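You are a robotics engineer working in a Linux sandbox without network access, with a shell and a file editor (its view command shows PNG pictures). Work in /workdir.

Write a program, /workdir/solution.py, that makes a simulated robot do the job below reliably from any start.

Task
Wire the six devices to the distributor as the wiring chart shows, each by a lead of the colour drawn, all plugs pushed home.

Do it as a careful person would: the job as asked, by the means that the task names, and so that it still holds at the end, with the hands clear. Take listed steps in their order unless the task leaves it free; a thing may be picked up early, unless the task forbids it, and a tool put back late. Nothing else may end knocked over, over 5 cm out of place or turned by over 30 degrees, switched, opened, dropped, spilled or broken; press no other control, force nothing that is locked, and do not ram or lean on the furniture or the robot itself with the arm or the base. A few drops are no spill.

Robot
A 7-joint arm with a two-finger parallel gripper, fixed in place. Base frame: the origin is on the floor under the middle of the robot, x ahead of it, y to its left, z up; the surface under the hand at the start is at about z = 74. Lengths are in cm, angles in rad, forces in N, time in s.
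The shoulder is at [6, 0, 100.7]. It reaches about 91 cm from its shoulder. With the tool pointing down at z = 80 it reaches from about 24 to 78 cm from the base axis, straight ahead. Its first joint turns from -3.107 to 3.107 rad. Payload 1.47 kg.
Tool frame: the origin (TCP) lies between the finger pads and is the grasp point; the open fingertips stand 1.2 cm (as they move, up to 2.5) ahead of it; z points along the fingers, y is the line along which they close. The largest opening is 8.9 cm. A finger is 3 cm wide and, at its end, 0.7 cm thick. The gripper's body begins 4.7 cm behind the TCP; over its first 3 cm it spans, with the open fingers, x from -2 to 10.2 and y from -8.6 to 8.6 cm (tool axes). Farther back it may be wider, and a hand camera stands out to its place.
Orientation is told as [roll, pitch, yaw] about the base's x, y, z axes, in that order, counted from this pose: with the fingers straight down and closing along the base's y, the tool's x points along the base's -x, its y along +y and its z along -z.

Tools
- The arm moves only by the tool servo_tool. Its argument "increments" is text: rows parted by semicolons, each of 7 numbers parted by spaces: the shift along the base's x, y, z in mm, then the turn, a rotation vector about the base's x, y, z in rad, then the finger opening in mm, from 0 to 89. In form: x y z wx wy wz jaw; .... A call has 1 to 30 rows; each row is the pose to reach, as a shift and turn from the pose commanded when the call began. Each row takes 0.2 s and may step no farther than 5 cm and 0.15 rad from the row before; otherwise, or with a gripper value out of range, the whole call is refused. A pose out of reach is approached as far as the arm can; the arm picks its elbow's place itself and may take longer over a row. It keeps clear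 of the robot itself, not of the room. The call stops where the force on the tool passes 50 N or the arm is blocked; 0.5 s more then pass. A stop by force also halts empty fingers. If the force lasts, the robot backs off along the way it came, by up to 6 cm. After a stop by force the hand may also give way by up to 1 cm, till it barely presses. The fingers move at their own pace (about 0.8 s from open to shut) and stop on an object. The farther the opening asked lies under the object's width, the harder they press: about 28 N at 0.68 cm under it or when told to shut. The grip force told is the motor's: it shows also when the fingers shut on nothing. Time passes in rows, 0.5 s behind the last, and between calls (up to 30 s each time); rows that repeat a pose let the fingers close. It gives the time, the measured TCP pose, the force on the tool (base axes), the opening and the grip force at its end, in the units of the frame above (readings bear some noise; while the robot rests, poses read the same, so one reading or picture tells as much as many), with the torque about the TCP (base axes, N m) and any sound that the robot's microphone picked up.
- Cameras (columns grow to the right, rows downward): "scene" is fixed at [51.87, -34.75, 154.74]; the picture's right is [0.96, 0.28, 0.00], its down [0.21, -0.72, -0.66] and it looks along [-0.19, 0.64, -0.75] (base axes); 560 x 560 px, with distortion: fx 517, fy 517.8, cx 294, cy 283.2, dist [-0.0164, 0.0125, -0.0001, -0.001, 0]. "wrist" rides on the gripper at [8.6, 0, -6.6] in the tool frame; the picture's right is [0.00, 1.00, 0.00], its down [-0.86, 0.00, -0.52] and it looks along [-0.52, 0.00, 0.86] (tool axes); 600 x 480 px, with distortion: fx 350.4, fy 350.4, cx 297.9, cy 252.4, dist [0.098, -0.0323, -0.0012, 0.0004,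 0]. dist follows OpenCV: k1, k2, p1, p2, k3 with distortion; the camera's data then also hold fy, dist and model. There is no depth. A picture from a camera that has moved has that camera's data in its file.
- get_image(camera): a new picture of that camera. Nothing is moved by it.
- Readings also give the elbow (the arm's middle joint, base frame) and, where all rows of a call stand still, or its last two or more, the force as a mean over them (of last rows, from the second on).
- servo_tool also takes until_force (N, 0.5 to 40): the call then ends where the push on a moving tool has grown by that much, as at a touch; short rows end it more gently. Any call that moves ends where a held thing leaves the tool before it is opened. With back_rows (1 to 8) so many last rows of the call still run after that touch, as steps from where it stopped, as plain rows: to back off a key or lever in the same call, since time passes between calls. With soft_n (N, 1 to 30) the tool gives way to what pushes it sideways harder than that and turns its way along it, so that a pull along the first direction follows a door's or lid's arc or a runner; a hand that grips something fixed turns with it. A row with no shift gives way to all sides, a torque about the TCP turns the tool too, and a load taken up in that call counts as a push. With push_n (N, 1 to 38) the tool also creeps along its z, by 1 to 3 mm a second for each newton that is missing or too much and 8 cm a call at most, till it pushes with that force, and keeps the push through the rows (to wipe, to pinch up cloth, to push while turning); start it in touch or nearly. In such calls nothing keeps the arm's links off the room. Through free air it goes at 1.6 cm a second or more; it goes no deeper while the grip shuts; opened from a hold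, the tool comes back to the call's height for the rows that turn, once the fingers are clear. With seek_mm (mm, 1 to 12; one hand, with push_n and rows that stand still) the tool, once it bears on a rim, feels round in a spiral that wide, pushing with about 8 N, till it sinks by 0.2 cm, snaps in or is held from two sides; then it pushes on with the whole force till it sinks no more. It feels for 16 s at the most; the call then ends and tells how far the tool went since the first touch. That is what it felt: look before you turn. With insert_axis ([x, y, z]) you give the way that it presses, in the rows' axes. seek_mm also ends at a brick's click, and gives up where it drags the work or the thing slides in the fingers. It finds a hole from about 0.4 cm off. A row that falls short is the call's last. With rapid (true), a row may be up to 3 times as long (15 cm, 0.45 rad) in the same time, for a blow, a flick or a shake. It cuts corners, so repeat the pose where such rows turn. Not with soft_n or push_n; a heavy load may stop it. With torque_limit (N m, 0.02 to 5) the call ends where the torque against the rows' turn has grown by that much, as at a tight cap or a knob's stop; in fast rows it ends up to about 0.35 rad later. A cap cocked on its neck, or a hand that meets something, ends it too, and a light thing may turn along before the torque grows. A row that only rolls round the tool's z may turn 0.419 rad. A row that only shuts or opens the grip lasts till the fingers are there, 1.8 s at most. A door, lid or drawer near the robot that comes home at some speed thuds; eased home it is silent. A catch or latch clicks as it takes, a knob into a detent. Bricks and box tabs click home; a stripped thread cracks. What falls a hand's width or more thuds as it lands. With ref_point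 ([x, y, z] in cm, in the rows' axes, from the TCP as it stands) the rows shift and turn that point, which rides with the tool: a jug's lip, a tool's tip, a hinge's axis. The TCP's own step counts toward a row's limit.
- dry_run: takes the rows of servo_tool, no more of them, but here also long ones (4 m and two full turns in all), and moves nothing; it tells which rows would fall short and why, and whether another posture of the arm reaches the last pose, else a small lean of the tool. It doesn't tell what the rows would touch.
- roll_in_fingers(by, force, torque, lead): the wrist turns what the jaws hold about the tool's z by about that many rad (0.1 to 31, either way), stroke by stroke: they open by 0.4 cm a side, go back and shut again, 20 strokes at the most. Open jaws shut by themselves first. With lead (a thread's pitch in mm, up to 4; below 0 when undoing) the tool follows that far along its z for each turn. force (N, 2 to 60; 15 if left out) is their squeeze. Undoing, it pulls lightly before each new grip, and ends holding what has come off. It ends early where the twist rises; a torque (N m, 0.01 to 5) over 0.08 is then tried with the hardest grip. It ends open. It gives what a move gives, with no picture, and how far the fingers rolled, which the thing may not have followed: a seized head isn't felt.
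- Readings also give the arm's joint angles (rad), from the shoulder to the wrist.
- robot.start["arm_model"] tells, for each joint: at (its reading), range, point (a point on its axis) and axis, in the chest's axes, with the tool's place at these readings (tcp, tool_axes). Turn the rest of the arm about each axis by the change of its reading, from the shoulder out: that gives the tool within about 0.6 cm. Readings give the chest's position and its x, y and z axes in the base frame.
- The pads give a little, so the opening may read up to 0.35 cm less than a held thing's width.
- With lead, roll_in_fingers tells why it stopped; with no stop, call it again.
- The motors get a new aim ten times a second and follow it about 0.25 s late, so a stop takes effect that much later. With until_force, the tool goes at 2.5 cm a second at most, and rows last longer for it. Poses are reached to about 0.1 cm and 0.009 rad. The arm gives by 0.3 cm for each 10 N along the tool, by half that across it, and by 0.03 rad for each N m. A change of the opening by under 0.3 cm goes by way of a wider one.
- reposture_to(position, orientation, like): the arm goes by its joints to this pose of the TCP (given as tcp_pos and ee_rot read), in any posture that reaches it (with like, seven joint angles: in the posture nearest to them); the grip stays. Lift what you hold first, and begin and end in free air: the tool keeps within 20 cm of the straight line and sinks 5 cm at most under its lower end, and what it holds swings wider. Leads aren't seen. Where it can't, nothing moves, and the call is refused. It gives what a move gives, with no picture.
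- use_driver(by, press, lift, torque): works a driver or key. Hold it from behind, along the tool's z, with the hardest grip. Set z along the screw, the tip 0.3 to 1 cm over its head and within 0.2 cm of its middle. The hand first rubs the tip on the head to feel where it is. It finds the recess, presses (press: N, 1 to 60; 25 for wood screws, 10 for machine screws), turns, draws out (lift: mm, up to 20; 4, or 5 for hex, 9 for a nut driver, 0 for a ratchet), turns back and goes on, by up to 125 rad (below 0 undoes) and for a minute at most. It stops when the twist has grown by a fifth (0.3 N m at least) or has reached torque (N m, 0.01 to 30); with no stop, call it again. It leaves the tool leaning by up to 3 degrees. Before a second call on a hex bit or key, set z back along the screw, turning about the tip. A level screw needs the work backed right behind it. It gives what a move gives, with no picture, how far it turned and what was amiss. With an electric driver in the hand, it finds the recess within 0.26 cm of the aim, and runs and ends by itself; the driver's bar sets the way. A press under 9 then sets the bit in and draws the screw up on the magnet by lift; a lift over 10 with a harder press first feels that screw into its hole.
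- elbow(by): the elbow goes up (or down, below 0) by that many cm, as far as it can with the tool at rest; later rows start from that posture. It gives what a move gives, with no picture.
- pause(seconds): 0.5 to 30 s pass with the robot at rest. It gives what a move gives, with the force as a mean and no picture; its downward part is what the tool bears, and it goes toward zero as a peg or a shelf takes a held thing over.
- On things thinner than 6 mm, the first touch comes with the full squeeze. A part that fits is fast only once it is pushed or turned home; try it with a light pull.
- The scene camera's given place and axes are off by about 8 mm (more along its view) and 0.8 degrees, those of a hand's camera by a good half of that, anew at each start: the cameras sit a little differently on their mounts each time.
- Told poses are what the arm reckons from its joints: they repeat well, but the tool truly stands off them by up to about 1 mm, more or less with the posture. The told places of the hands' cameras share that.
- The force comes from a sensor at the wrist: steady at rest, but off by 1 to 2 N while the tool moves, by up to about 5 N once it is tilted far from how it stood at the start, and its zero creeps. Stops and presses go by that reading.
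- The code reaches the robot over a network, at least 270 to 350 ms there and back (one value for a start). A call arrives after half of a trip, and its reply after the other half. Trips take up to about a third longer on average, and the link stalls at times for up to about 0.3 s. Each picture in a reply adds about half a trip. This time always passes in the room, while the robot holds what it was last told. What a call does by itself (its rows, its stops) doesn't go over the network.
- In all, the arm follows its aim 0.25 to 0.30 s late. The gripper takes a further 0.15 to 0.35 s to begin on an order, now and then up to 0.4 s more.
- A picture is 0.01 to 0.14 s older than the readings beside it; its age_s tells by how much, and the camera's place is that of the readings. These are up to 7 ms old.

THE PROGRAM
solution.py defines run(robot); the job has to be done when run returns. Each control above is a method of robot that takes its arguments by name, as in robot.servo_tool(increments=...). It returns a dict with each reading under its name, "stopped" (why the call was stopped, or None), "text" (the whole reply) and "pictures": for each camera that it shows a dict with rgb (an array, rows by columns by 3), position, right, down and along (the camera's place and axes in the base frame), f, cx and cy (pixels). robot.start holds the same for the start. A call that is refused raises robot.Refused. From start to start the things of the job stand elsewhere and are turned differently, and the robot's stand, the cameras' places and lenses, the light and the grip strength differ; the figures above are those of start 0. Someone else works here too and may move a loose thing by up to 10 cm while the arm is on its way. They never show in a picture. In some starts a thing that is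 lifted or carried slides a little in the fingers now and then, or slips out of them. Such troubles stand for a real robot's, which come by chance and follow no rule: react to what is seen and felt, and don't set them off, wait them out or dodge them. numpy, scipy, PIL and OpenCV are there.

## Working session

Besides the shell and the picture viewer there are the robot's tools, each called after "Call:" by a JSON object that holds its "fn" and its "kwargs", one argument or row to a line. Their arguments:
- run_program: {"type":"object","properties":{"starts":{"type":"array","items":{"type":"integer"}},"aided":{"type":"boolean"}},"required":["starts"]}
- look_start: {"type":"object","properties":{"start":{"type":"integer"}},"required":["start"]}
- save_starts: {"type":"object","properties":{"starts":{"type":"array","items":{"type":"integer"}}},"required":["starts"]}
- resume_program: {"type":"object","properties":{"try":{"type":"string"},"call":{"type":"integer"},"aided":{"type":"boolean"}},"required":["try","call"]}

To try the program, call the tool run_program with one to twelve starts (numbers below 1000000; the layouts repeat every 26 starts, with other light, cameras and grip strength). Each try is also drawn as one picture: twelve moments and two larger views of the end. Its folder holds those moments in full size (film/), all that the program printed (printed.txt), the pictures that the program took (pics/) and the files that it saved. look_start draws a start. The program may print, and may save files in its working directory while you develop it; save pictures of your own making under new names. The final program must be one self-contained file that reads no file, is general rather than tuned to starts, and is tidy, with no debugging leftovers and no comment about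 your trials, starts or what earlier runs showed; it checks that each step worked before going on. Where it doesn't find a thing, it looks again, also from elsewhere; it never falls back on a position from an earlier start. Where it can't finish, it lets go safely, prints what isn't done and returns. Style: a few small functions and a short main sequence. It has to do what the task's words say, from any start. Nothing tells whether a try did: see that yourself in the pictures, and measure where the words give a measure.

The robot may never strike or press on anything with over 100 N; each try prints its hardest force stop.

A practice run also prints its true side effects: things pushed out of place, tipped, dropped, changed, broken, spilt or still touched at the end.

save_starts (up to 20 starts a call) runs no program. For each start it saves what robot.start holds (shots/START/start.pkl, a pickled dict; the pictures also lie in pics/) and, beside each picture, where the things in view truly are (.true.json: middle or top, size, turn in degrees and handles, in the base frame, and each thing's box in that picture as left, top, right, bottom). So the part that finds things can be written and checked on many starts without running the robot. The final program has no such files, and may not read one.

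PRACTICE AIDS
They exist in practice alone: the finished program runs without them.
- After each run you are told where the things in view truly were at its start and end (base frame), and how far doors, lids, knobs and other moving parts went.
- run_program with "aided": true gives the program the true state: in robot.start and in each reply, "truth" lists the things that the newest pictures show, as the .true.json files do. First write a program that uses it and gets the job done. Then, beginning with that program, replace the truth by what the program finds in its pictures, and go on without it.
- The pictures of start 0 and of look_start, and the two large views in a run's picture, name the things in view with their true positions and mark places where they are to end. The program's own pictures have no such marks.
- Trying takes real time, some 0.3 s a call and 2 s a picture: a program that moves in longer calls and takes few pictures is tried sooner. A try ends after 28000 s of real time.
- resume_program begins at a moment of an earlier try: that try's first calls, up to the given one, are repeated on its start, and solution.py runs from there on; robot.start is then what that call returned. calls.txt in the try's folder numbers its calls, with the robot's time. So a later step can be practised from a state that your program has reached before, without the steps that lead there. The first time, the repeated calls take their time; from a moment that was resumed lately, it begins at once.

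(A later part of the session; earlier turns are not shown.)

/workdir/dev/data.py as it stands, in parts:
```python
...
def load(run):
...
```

```bash
cd /workdir && sed -n 831,1226p solution.py
```

```text
        if not arm.move(tcp, angles, step=0.13, until_force=4):
            arm.shift(0.04 * Z)
    if np.linalg.norm(arm.position - tcp) > depth_allowed:
        raise Missed("something lies in the fingers' way")
    arm.grip(SHUT)
    if not holding(arm, radius):
        raise Missed("the fingers did not get a clean hold")
    return grip_on(arm, place, grip.tilt, grip.lean)


def carry(arm, grip, places):
    for place in places:
        arrived = arm.move(*grip.pose(place), step=1.5, until_force=7)
        if not holding(arm):
            raise Missed("the plug slipped from the fingers")
        if not arrived:
            raise Missed("the lead was held up on the way")


def present_grip(arm, grip, place):
    """The grip on the plug that is held at a place, which may have slid in the fingers; None if it does not show."""
    view = arm.picture()
    expected = arm.position - turned(0, 0, grip.lean) @ grip.offset
    guesses = [replace(place, centre=expected + [x, 0, z], rise=rise)
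               for x, z, rise in product(np.arange(-9, 10) / 10, (-0.5, -0.25, 0, 0.25), np.arange(-3, 7) / 10)]
    likely = sorted(guesses, key=lambda guess: -edge_fit(view, guess))[:8]
    seen = max((refine([view], guess, HELD, edge_fit) for guess in likely), key=lambda plug: plug.fit)
    if abs(seen.rise) < 0.07 and np.linalg.norm(seen.at(PLUG_HALF) - PLUG_HALF * X - expected) < 0.18:
        return grip
    return grip_on(arm, seen, grip.tilt - seen.rise, grip.lean) if seen.fit > 0.4 else None


def relax(arm, free):
    """Give way till the tool feels the force that it felt when free."""
    for _ in range(4):
        ahead, left, up = load = arm.force - free
        if np.linalg.norm(load) > 3:
            arm.shift(0.03 * ahead * SHOVE + 0.015 * (left * Y + up * Z))


def push_home(arm, grip, goal):
    """Push the held plug into its socket; if it does not snap in, draw it back. Tell whether it did."""
    tcp, angles = grip.pose(goal)
    arm.move(tcp - (NOSE + 0.7) * X, angles, step=1.0)
    arm.settle()
    arm.move(tcp - (NOSE + 0.4) * X, angles)
    free, arm.sounds = arm.force, ""
    if arm.move(tcp - 0.3 * X, step=0.11, until_force=12):
        arm.shift(SHOVE, step=0.12, until_force=22)
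    relax(arm, free)
    if "snap" not in arm.sounds and holding(arm):
        arm.servo([arm.aim] * 5, push_n=20, seek_mm=6, insert_axis=turned(arm.frame[3])[:, 0].tolist())
        relax(arm, free)
    arm.settle()
    if "snap" in arm.sounds and "pop" not in arm.sounds:
        return True
    arm.move(tcp - STAND_OFF * X, angles, step=0.5)
    return False


def press_home(arm, plug):
    """Push a plug back home that its cable has tugged a little way out."""
    place = replace(plug, centre=seated_plug(plug.colour, plug.socket).at(-plug.short))
    take_hold(arm, place, grip_for(arm, [place]), PLUG_RADIUS, 0.3)
    free = arm.force
    arm.shift(SHOVE, step=0.12, until_force=22)
    relax(arm, free)


def pick_up(arm, plug, goal):
    """Take a plug from the bench, or out of a socket, by a grip that also serves at its goal."""
    grip = grip_for(arm, [plug, goal])
    if plug.socket is None:
        return take_hold(arm, look_at_plug(arm, plug, grip), grip, PLUG_RADIUS, 0.45 - 0.5 * grip.tilt)
    grip = take_hold(arm, plug, grip, PLUG_RADIUS, 0.3)
    arm.shift(-STAND_OFF * X, step=0.2, until_force=30)
    return grip


def plug_in(arm, plug, goal, way, rest):
    """Take a plug along a way into its socket; if it will not go in, take it on to a resting place."""
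    grip = pick_up(arm, plug, goal)
    carry(arm, grip, way)
    now = present_grip(arm, grip, way[-1])
    usable = now and possible(arm, *now.pose(goal))
    if not (usable and push_home(arm, now, goal)):
        carry(arm, grip, [way[-1], rest])
        raise Missed("the plug did not go in" if usable else "the plug slid in the fingers")


def drag(arm, place, grip, pull):
    """Take a cable at a place and drag it, a little above the bench; ease off if it is held up."""
    take_hold(arm, look_at_cable(arm, place, grip), grip, CABLE_RADIUS, 0.9)
    arm.shift(TOW_LIFT * Z, step=0.5, until_force=6)
    start = arm.position
    if not arm.shift(pull, step=0.5, until_force=6):
        arm.shift(-unit(pull) * min(np.linalg.norm(arm.position - start), 2), step=0.5, until_force=6)
    if not holding(arm, CABLE_RADIUS):
        raise Missed("the cable slipped from the fingers")
    set_down(arm)


# ---------------------------------------------------------------- the order of work

@dataclass
class Move:
    """A plug that has yet to go to its goal, and the same for the other end of its lead."""
    lead: Lead
    plug: Plug
    goal: Plug
    partner: Plug
    partner_goal: Plug

    @property
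    def cable(self):
        return self.lead.cable[::1 if self.plug is self.lead.ends[0] else -1]


@dataclass
class Tow:
    """Where and how to take the cable of a move's plug, and which way to pull it."""
    move: Move
    place: Plug
    grip: Grip
    pull: np.ndarray
    cost: float


def open_moves(leads, wiring):
    """The moves that are left, with each lead given to the nearest connection of its colour."""
    def way(lead, sockets):
        return sum((end.centre[1] - SOCKETS[socket, 1]) ** 2 + 1e6 * (end.socket not in (None, socket))
                   for end, socket in zip(lead.ends, sockets))

    cost = [[min(way(lead, sockets), way(lead, sockets[::-1])) + 1e8 * (lead.ends[0].colour != colour)
             for colour, sockets in wiring] for lead in leads]
    moves = []
    for lead, index in zip(leads, linear_sum_assignment(cost)[1]):
        colour, sockets = wiring[index]
        goals = [seated_plug(colour, socket) for socket in min(permutations(sockets), key=lambda s: way(lead, s))]
        moves += [Move(lead, lead.ends[end], goals[end], lead.ends[1 - end], goals[1 - end]) for end in (0, 1)]
    return [move for move in moves if np.linalg.norm(move.plug.centre - move.goal.centre) > 0.45]


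def outline(leads, without=None, skip=10):
    """Points (x, y, z, radius) along leads, leaving out one plug and the cable's points next to it."""
    points = [[*end.at(along), plug_radius(along)] for lead in leads for end in lead.ends if end is not without
              for along in np.linspace(-2.5, 2.5, 9)]
    for lead in leads:
        first, last = (skip * (end is without) for end in lead.ends)
        points += [[*point, CABLE_RADIUS] for point in lead.cable[first:len(lead.cable) - last]]
    return np.reshape(points, (-1, 4))


def clutter(place, things):
    """How much of the things lies over a plug or where the fingers go down beside it."""
    along, across, up = ((things[:, :3] - place.centre) @ turned(place.heading)).T
    room, high = np.abs(across) - things[:, 3], ramp(up + things[:, 3], -0.2, 0.6)
    beside = ramp(room, 2.4, 1.4) * ramp(np.abs(along + 0.4), 2.8, 1.8) * (0.25 + 0.75 * high)
    over = ramp(room, 1.2, 0.6) * ramp(np.abs(along), 4.5, 3) * high
    return np.maximum(beside, over).sum()


def finished_lead(move):
    """Roughly how a lead will hang once both of its plugs are in."""
    t = np.linspace(0, 1, 58)[:, None]
    first, second = move.goal.at(-PLUG_HALF), move.partner_goal.at(-PLUG_HALF)
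    curves = [first + (second - first) * t ** 2 * (3 - 2 * t) - bow * t * (1 - t) * X for bow in range(20, 90, 2)]
    lengths = np.linalg.norm(np.diff(curves, axis=1), axis=2).sum(1)
    return Lead((move.goal, move.partner_goal), curves[np.abs(lengths - CABLE_LENGTH - 1).argmin()])


def burial(plug, lead, margin=0.0):
    """From 0 to 1: how surely a finished lead would cover a plug."""
    room = min(np.linalg.norm((lead.cable - plug.at(along))[:, :2], axis=1).min() for along in (-1.5, 0, 1.5))
    return ramp(room - margin, 3.5, 1.5)


def hindrance(plug, things, loops=()):
    """How hard it is to pick a plug up; from 1 on it is better towed elsewhere first."""
    askew = plug.fit < 0.4 or plug.centre[2] > 2.2 or abs(plug.rise) > 0.35
    return clutter(plug, things) / 3 + 1.5 * askew + 1.2 * any(encloses(lead, plug) for lead in loops)


def lies_under(lead, other):
    """Whether a lead's cable passes under another's: well below it, or hidden by it."""
    apart = np.linalg.norm(lead.cable[:, None, :2] - other.cable[:, :2], axis=2)
    lower = other.cable[:, 2] - lead.cable[:, None, 2]
    hidden = lead.shows[:, None] < other.shows - 0.15
    return ((apart < 0.55) & np.where(np.abs(lower) > 1.5, lower > 0, hidden)).any()


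def encloses(lead, plug):
    """Whether a plug is inside the loop that a finished lead makes with the rail."""
    loop = np.vstack([lead.cable[0] + 20 * X, lead.cable, lead.cable[-1] + 20 * X])[:, :2]
    return cv2.pointPolygonTest(loop.astype(np.float32), plug.centre[:2].tolist(), False) > 0


def fences(move, leads):
    """The finished leads that a move would hook its cable round, if it took the plug from inside them."""
    return [lead for lead in leads if lead.finished and lies_under(move.lead, lead)
            and (move.partner.socket is not None or not encloses(lead, move.partner))
            and (encloses(lead, move.partner_goal) or not encloses(lead, move.goal))]


def difficulty(arm, move, leads):
    return (hindrance(move.plug, outline(leads, move.plug), fences(move, leads))
            + 3 * (not choose_grip(arm, [move.plug, move.goal])))


def in_the_way(move, moves):
    """The moves of other leads whose plugs this move's lead would bury."""
    lead = finished_lead(move)
    return [other for other in moves if other.lead is not move.lead and burial(other.plug, lead) > 0.6]


def harm(move, later):
    """How much trouble laying a move's lead makes for a later move."""
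    if later.lead is move.lead:
        return 0
    travel = np.abs([move.goal.centre - move.plug.centre, move.partner_goal.centre - move.partner.centre])[:, 1].max()
    return burial(later.plug, finished_lead(move)) + (0.3 + travel / 16) * lies_under(move.lead, later.lead)


def next_move(arm, moves, leads):
    """Finish a lead that is begun; else begin the best order of leads, with an end that need not pass the other."""
    def effort(move):
        side = np.sign(move.goal.centre[1] - move.partner_goal.centre[1])
        passing = ramp(side * (move.goal.centre[1] - move.partner.centre[1]), 9, 3)
        both = sum(min(difficulty(arm, own, leads), 1.5) * (1 if own is move else 0.4)
                   for own in moves if own.lead is move.lead)
        span = np.linalg.norm(move.goal.centre - move.partner.centre)
        return both + 4 * passing + span / 60 - 100 * (move.partner.socket is not None)

    harms = np.array([[harm(move, later) for later in moves] for move in moves])
    owners = np.unique([id(move.lead) for move in moves], return_inverse=True)[1]
    turns = np.array(list(permutations(range(owners.max() + 1))))[:, owners]
    totals = (harms * (turns[:, :, None] < turns[:, None])).max(1).sum(1)
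    costs = [effort(move) + 0.2 * harms[index].sum() + totals[turns[:, index] == 0].min()
             for index, move in enumerate(moves)]
    return moves[np.argmin(costs)]


def ploughing(points, pulls, things):
    """For each pull, how far some points would shove things ahead of them."""
    offsets = (things[:, None, :2] - points[:, :2]).reshape(-1, 2) @ [1, 1j]
    ways = pulls[:, :2] @ [1, 1j]
    relative = offsets[np.abs(offsets) < np.abs(ways).max() + 1, None] * np.abs(ways) / ways
    met = np.where((relative.real > 0) & (np.abs(relative.imag) < 0.6), relative.real, np.inf)
    return np.maximum(np.abs(ways) + 1 - met.min(0, initial=np.inf), 0)


def parking_costs(move, moves, coming, leads, pulls):
    """For each pull, how bad a place it leaves the plug in, now and with the leads still to be laid."""
    others = [lead for lead in leads if lead is not move.lead]
    things, loops, own = outline(others), fences(move, leads), outline([move.lead], move.plug, 40)
    later = [(finished_lead(other), 2 if other is coming else 0.25) for other in moves if other.lead is not move.lead]
    axis = move.partner.axes[:, 0]
    follows = 0.8 * (move.partner.socket is None) * np.outer(pulls @ axis, axis)
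    strand = np.vstack([move.plug.centre, move.cable[:36]])
    costs = (ploughing(strand, pulls, outline([lead for lead in others if not lead.finished])) / 6
             + ploughing(strand[:16], pulls - follows, own) / 3)
    for index, (pull, follow) in enumerate(zip(pulls, follows)):
        plug = lying(replace(move.plug, centre=move.plug.centre + pull, fit=1.0))
        x, y, _ = plug.centre
        edges = ramp(x, -23, -29) + ramp(x, -9, -4) + ramp(abs(y), 43, 48)
        edges += ramp(move.partner.centre[0] + follow[0], -25, -31)
        trouble = hindrance(plug, np.vstack([things, own + [*follow, 0.7]]), loops)
        costs[index] += (trouble + ramp(trouble, 0.6, 1.1) + 3 * edges + pull @ pull / 200
                         + sum(weight * burial(plug, lead, 1.0) for lead, weight in later))
    return costs


def plan_tow(arm, move, moves, coming, leads, tried):
    """The best tow that gets a plug to a free place, or None; the more were tried, the more it varies."""
    pulls = np.array([length * turned(heading)[:, 0] for length in (3, 5, 7, 9, 12, 15)
                      for heading in np.arange(24) * np.pi / 12])
    chance = np.random.default_rng(tried).uniform(0, 0.25 * min(tried, 6), len(pulls))
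    parking = parking_costs(move, moves, coming, leads, pulls) + chance
    laid = outline([lead for lead in leads if lead.finished and lies_under(move.lead, lead)])
    cable, options = move.cable, []
    for index in range(3, 36):
        ahead, left, _ = cable[index - 2] - cable[index + 2]
        place = Plug(move.plug.colour, cable[index], wrap(2 * np.arctan2(left, ahead)) / 2)
        things = outline(leads, move.plug, index + 8)
        taut = unit(place.centre - move.plug.centre)
        astray = np.linalg.norm(pulls - np.maximum(pulls @ taut, 0)[:, None] * taut, axis=1) * ramp(index, 3, 16)
        path = place.centre + np.linspace(0.1, 1, 12)[:, None, None] * pulls
        barriers = np.vstack([things[things[:, 2] > place.centre[2] + TOW_LIFT - 0.5], laid])
        snags = (np.linalg.norm(path[..., None, :2] - barriers[:, :2], axis=3) < 1.8).any((0, 2))
        spare = CABLE_LENGTH - index * CABLE_STEP - np.linalg.norm(path[-1] - cable[-1], axis=1)
        awkward = clutter(place, things) + index / 25 + max(BENCH_FRONT + 2 - place.centre[0], 0) + chance[index]
        costs = parking + awkward + astray / 5 + 3 * snags
        options += [(cost, place, pull) for cost, pull in zip(costs[spare > 3], pulls[spare > 3])]
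    for cost, place, pull in sorted(options, key=lambda option: option[0])[:400]:
        grip = choose_grip(arm, [place, replace(place, centre=place.centre + pull)], 0.9)
        if grip and choose_grip(arm, [lying(replace(move.plug, centre=move.plug.centre + pull)), move.goal]):
            return Tow(move, place, grip, pull, cost)
    return None


def raised(plug, height, back=0.0):
    return replace(plug, centre=np.append(plug.at(-back)[:2], height), rise=0.0)


def flight(move, leads):
    """A plug's way to its socket, as high as its cable allows, so that the cable passes over the other leads."""
    def above(plug, back):
        span = np.linalg.norm((plug.at(-back) - move.partner.centre)[:2])
        return raised(plug, CARRY_Z if held_down else np.interp(span, [20, 30], [HIGH_Z, CARRY_Z]), back)

    held_down = any(lies_under(move.lead, lead) for lead in leads if lead.finished)
    drags = move.partner.socket is None and abs(move.goal.centre[1] - move.partner.centre[1]) > 22
    return [above(move.plug, 0 if move.plug.socket is None else STAND_OFF),
            above(move.goal, 17 if drags else STAND_OFF + 1), raised(move.goal, CARRY_Z, STAND_OFF)]


def resting_place(move, leads):
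    """Above a free place near a plug's socket."""
    things = outline(leads, move.plug, 40)
    places = [lying(replace(move.goal, centre=move.goal.centre + [x, y, 0]))
              for x, y in product(range(-20, -5), range(-8, 9))]
    return raised(min(places, key=lambda place: hindrance(place, things)
                      + np.linalg.norm(place.centre - move.goal.centre) / 30), CARRY_Z)


def useful_tow(arm, move, moves, leads, misses, tows):
    """A tow that is worth doing before a move: of its plug, a buried partner or a plug in the way; or None."""
    laid = outline([lead for lead in leads if lead.finished])
    wanted = [(other, 2.0) for other in in_the_way(move, moves)]
    wanted += [(other, 4.0) for other in moves if other.plug is move.partner and clutter(other.plug, laid) > 3]
    wanted = [(other, worth) for other, worth in wanted if other.plug.socket is None and tows[other.goal.socket] < 3]
    trouble = difficulty(arm, move, leads) + 0.5 * misses[move.goal.socket]
    if move.plug.socket is None and trouble > 0.9 + 0.1 * tows[move.goal.socket]:
        wanted.append((move, 1 + 1.5 * trouble + misses[move.goal.socket]))
    plans = [(plan_tow(arm, other, moves, move, leads, tows[other.goal.socket]), worth) for other, worth in wanted]
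    return min((plan for plan, worth in plans if plan and plan.cost < worth), key=lambda plan: plan.cost, default=None)


def work_once(arm, leads, moves, misses, tows):
    """Plug one plug in, or tow one to a better place."""
    move = next_move(arm, moves, leads)
    tow = useful_tow(arm, move, moves, leads, misses, tows)
    if tow:
        tows[tow.move.goal.socket] += 1
        drag(arm, tow.place, tow.grip, tow.pull)
        misses[tow.move.goal.socket] = 0
    else:
        misses[move.goal.socket] += 1
        plug_in(arm, move.plug, move.goal, flight(move, leads), resting_place(move, leads))


def short_plugs(leads, presses):
    """The plugs that stand out of their sockets; one that has been pressed is given a little more leeway."""
    return [end for lead in leads for end in lead.ends if end.short > min(0.065 + 0.03 * presses[end.socket], 0.15)]


def get_ready(arm):
    sightings = locate_rail(arm)
    wiring = read_chart(arm, sightings)
    fit_frame(arm, sightings, feel_bench(arm, survey(arm, wiring)))
    return wiring


def wire_up(arm, wiring, undone):
    """Look and work by turns till all plugs are seen home; keep the list of undone sockets up to date."""
    misses, tows, presses = Counter(), Counter(), Counter()
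    for step in range(MOST_STEPS + 1):
        leads = survey(arm, wiring)
        moves, short = open_moves(leads, wiring), short_plugs(leads, presses)
        undone[:] = sorted({plug.socket for plug in [move.goal for move in moves] + short})
        if not undone:
            return
        if step == MOST_STEPS:
            raise Failed("the leads could not be sorted out")
        try:
            if moves:
                work_once(arm, leads, moves, misses, tows)
            else:
                plug = min(short, key=lambda plug: presses[plug.socket])
                presses[plug.socket] += 1
                press_home(arm, plug)
        except Missed as reason:
            print(f"Looking again: {reason}.")
            set_down(arm)
        let_go(arm)


def run(robot):
    arm, undone = Arm(robot), list(range(len(SOCKETS)))
    try:
        wire_up(arm, get_ready(arm), undone)
    except (Failed, robot.Refused) as reason:
        print(f"Not done, as {reason}. Sockets with no plug home, from the left: {[index + 1 for index in undone]}")
        set_down(arm)
        let_go(arm)
```

```bash
cd /workdir && ls; cat dev/ends.py; ls dev; ls -d */019* 2>/dev/null | head -20
```

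```text
dev
pics
runs
shots
solution.py
src
start0
tmp
# python3 dev/ends.py 018 -> tmp/m.jpg: the sockets in the last survey of each try, zoomed
import cv2,glob,numpy as np,json,sys
rows=[]
for d in sorted(glob.glob('/workdir/runs/%s_start*'%sys.argv[1])):
    P=sorted(glob.glob(d+'/pics/*wrist.png'),key=lambda f:int(f.split('/')[-1].split('_')[0]))[-5:]
    P.sort(key=lambda p:-json.load(open(p[:-4]+'.json'))['position'][1]);I=[cv2.imread(p) for p in P]
    im=np.hstack([I[0][:125,285:440],I[1][:125,240:410],I[2][:125,195:460],I[3][:125,285:360],I[4][:125,165:320]])
    im=cv2.resize(im,None,fx=2.2,fy=2.2,interpolation=cv2.INTER_CUBIC)[20:220];cv2.putText(im,d[-3:],(2,195),0,.6,(0,0,255),2);rows.append(im)
cv2.imwrite('/workdir/tmp/m.jpg',np.vstack(rows[:6]));cv2.imwrite('/workdir/tmp/n.jpg',np.vstack(rows[6:] or rows))
__pycache__
base.py
build.sh
coarse.py
collect.py
data.py
ed.py
ends.py
exp.py
final.sh
geo1.py
geo2.py
index.py
log.py
mont.py
regress.py
rp.py
show.sh
viz.py
runs/019_start152
runs/019_start153
runs/019_start154
runs/019_start155
runs/019_start156
runs/019_start157
runs/019_start158
runs/019_start159
runs/019_start160
runs/019_start161
runs/019_start162
runs/019_start163
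```

```bash
cd /workdir && ls runs/019_start152 runs/019_start152/film; cat runs/019_start*/printed.txt | sort | uniq -c
```

```text
runs/019_start152:
calls.txt
film
film.png
pics
printed.txt
solution.py

runs/019_start152/film:
00_0s.png
01_51s.png
02_102s.png
03_183s.png
04_290s.png
05_416s.png
06_675s.png
07_884s.png
08_1099s.png
09_1376s.png
10_1612s.png
11_1918s.png
      2 Looking again: something lies in the fingers' way.
      1 Looking again: the lead was held up on the way.
```

```bash
cd /workdir && md5sum solution.py && python3 - <<'E'
import cv2,glob,numpy as np
for d in sorted(glob.glob('runs/019_start*')):
    f=sorted(glob.glob(d+'/film/*.png'))[-1]
    print(d,f,cv2.imread(f).shape,cv2.imread(d+'/film.png').shape)
E
```

```text
32d3e550a74b7fccc144ff35e9511e6a  solution.py
runs/019_start152 runs/019_start152/film/11_1918s.png (400, 640, 3) (1000, 1280, 3)
runs/019_start153 runs/019_start153/film/11_1456s.png (400, 640, 3) (1000, 1280, 3)
runs/019_start154 runs/019_start154/film/11_1719s.png (400, 640, 3) (1000, 1280, 3)
runs/019_start155 runs/019_start155/film/11_1651s.png (400, 640, 3) (1000, 1280, 3)
runs/019_start156 runs/019_start156/film/11_2260s.png (400, 640, 3) (1000, 1280, 3)
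runs/019_start157 runs/019_start157/film/11_1680s.png (400, 640, 3) (1000, 1280, 3)
runs/019_start158 runs/019_start158/film/11_1818s.png (400, 640, 3) (1000, 1280, 3)
runs/019_start159 runs/019_start159/film/11_2182s.png (400, 640, 3) (1000, 1280, 3)
runs/019_start160 runs/019_start160/film/11_1627s.png (400, 640, 3) (1000, 1280, 3)
runs/019_start161 runs/019_start161/film/11_1645s.png (400, 640, 3) (1000, 1280, 3)
runs/019_start162 runs/019_start162/film/11_1637s.png (400, 640, 3) (1000, 1280, 3)
runs/019_start163 runs/019_start163/film/11_2091s.png (400, 640, 3) (1000, 1280, 3)
```

View /workdir/runs/019_start152/film.png

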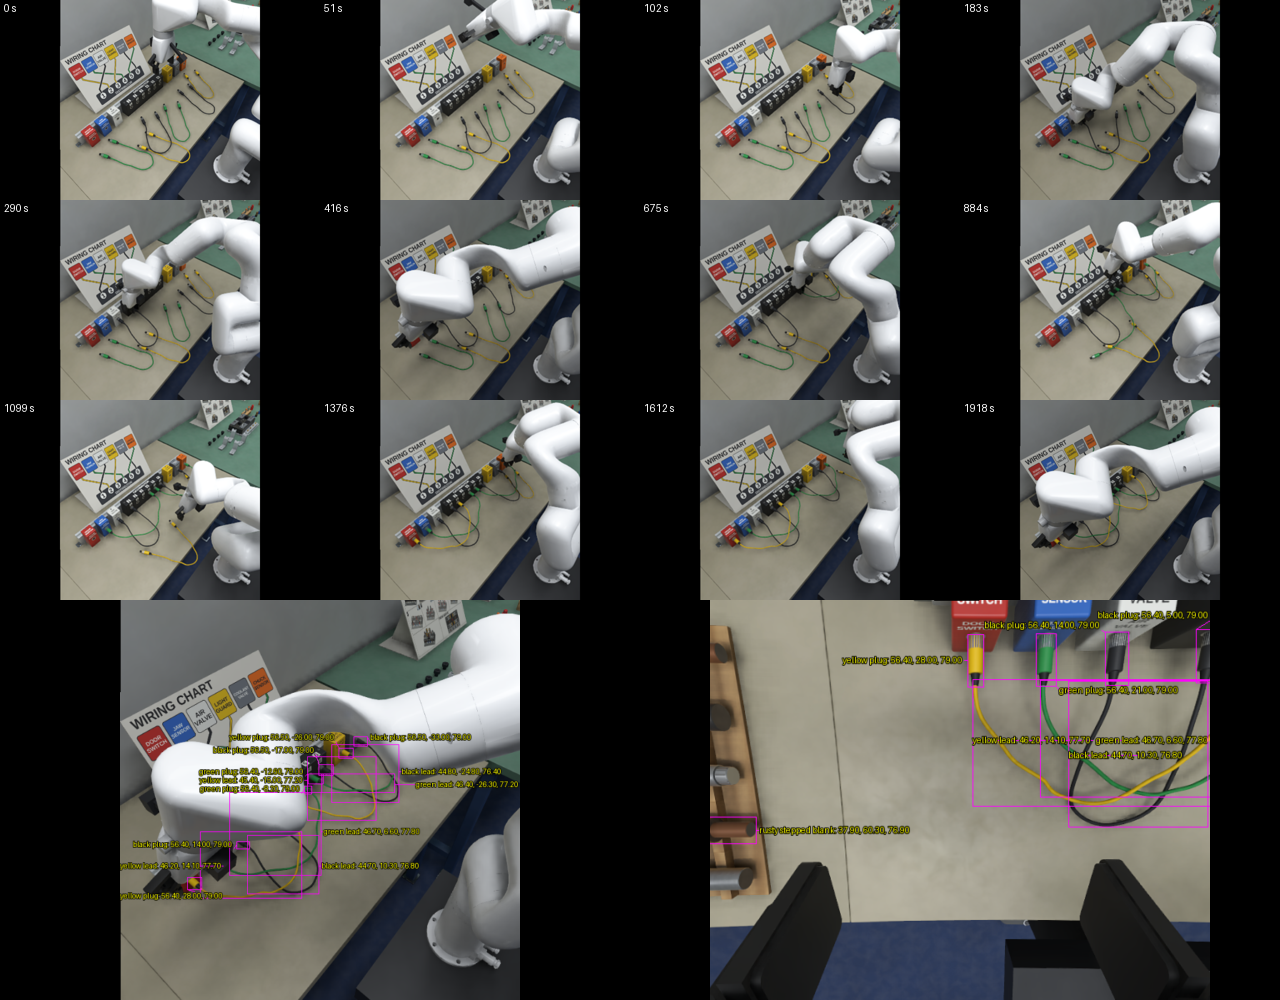

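```bash
cd /workdir && cat > dev/pairs.py <<'E'
# python3 dev/pairs.py 019 -> tmp/p.jpg: the middle picture of the last survey of each try
import cv2,glob,numpy as np,sys
T=[]
for d in sorted(glob.glob('/workdir/runs/%s_start*'%sys.argv[1])):
    P=sorted(glob.glob(d+'/pics/*wrist.png'),key=lambda f:int(f.split('/')[-1].split('_')[0]))[-5:]
    im=cv2.imread(P[2])[:310].copy();cv2.putText(im,d[-3:],(2,300),0,.7,(0,0,255),2);T.append(im)
while len(T)%3:T.append(0*T[0])
cv2.imwrite('/workdir/tmp/p.jpg',np.vstack([np.hstack(T[i:i+3]) for i in range(0,len(T),3)]))
E
python3 dev/pairs.py 019; python3 - <<'E'
import glob,json,shutil
P=sorted(glob.glob('/workdir/runs/019_start160/pics/*wrist.png'),key=lambda f:int(f.split('/')[-1].split('_')[0]))[:14]
p=max(P,key=lambda p:json.load(open(p[:-4]+'.json'))['position'][2]);print(p);shutil.copy(p,'/workdir/tmp/chart.png')
E
```

```text
/workdir/runs/019_start160/pics/033_wrist.png
```

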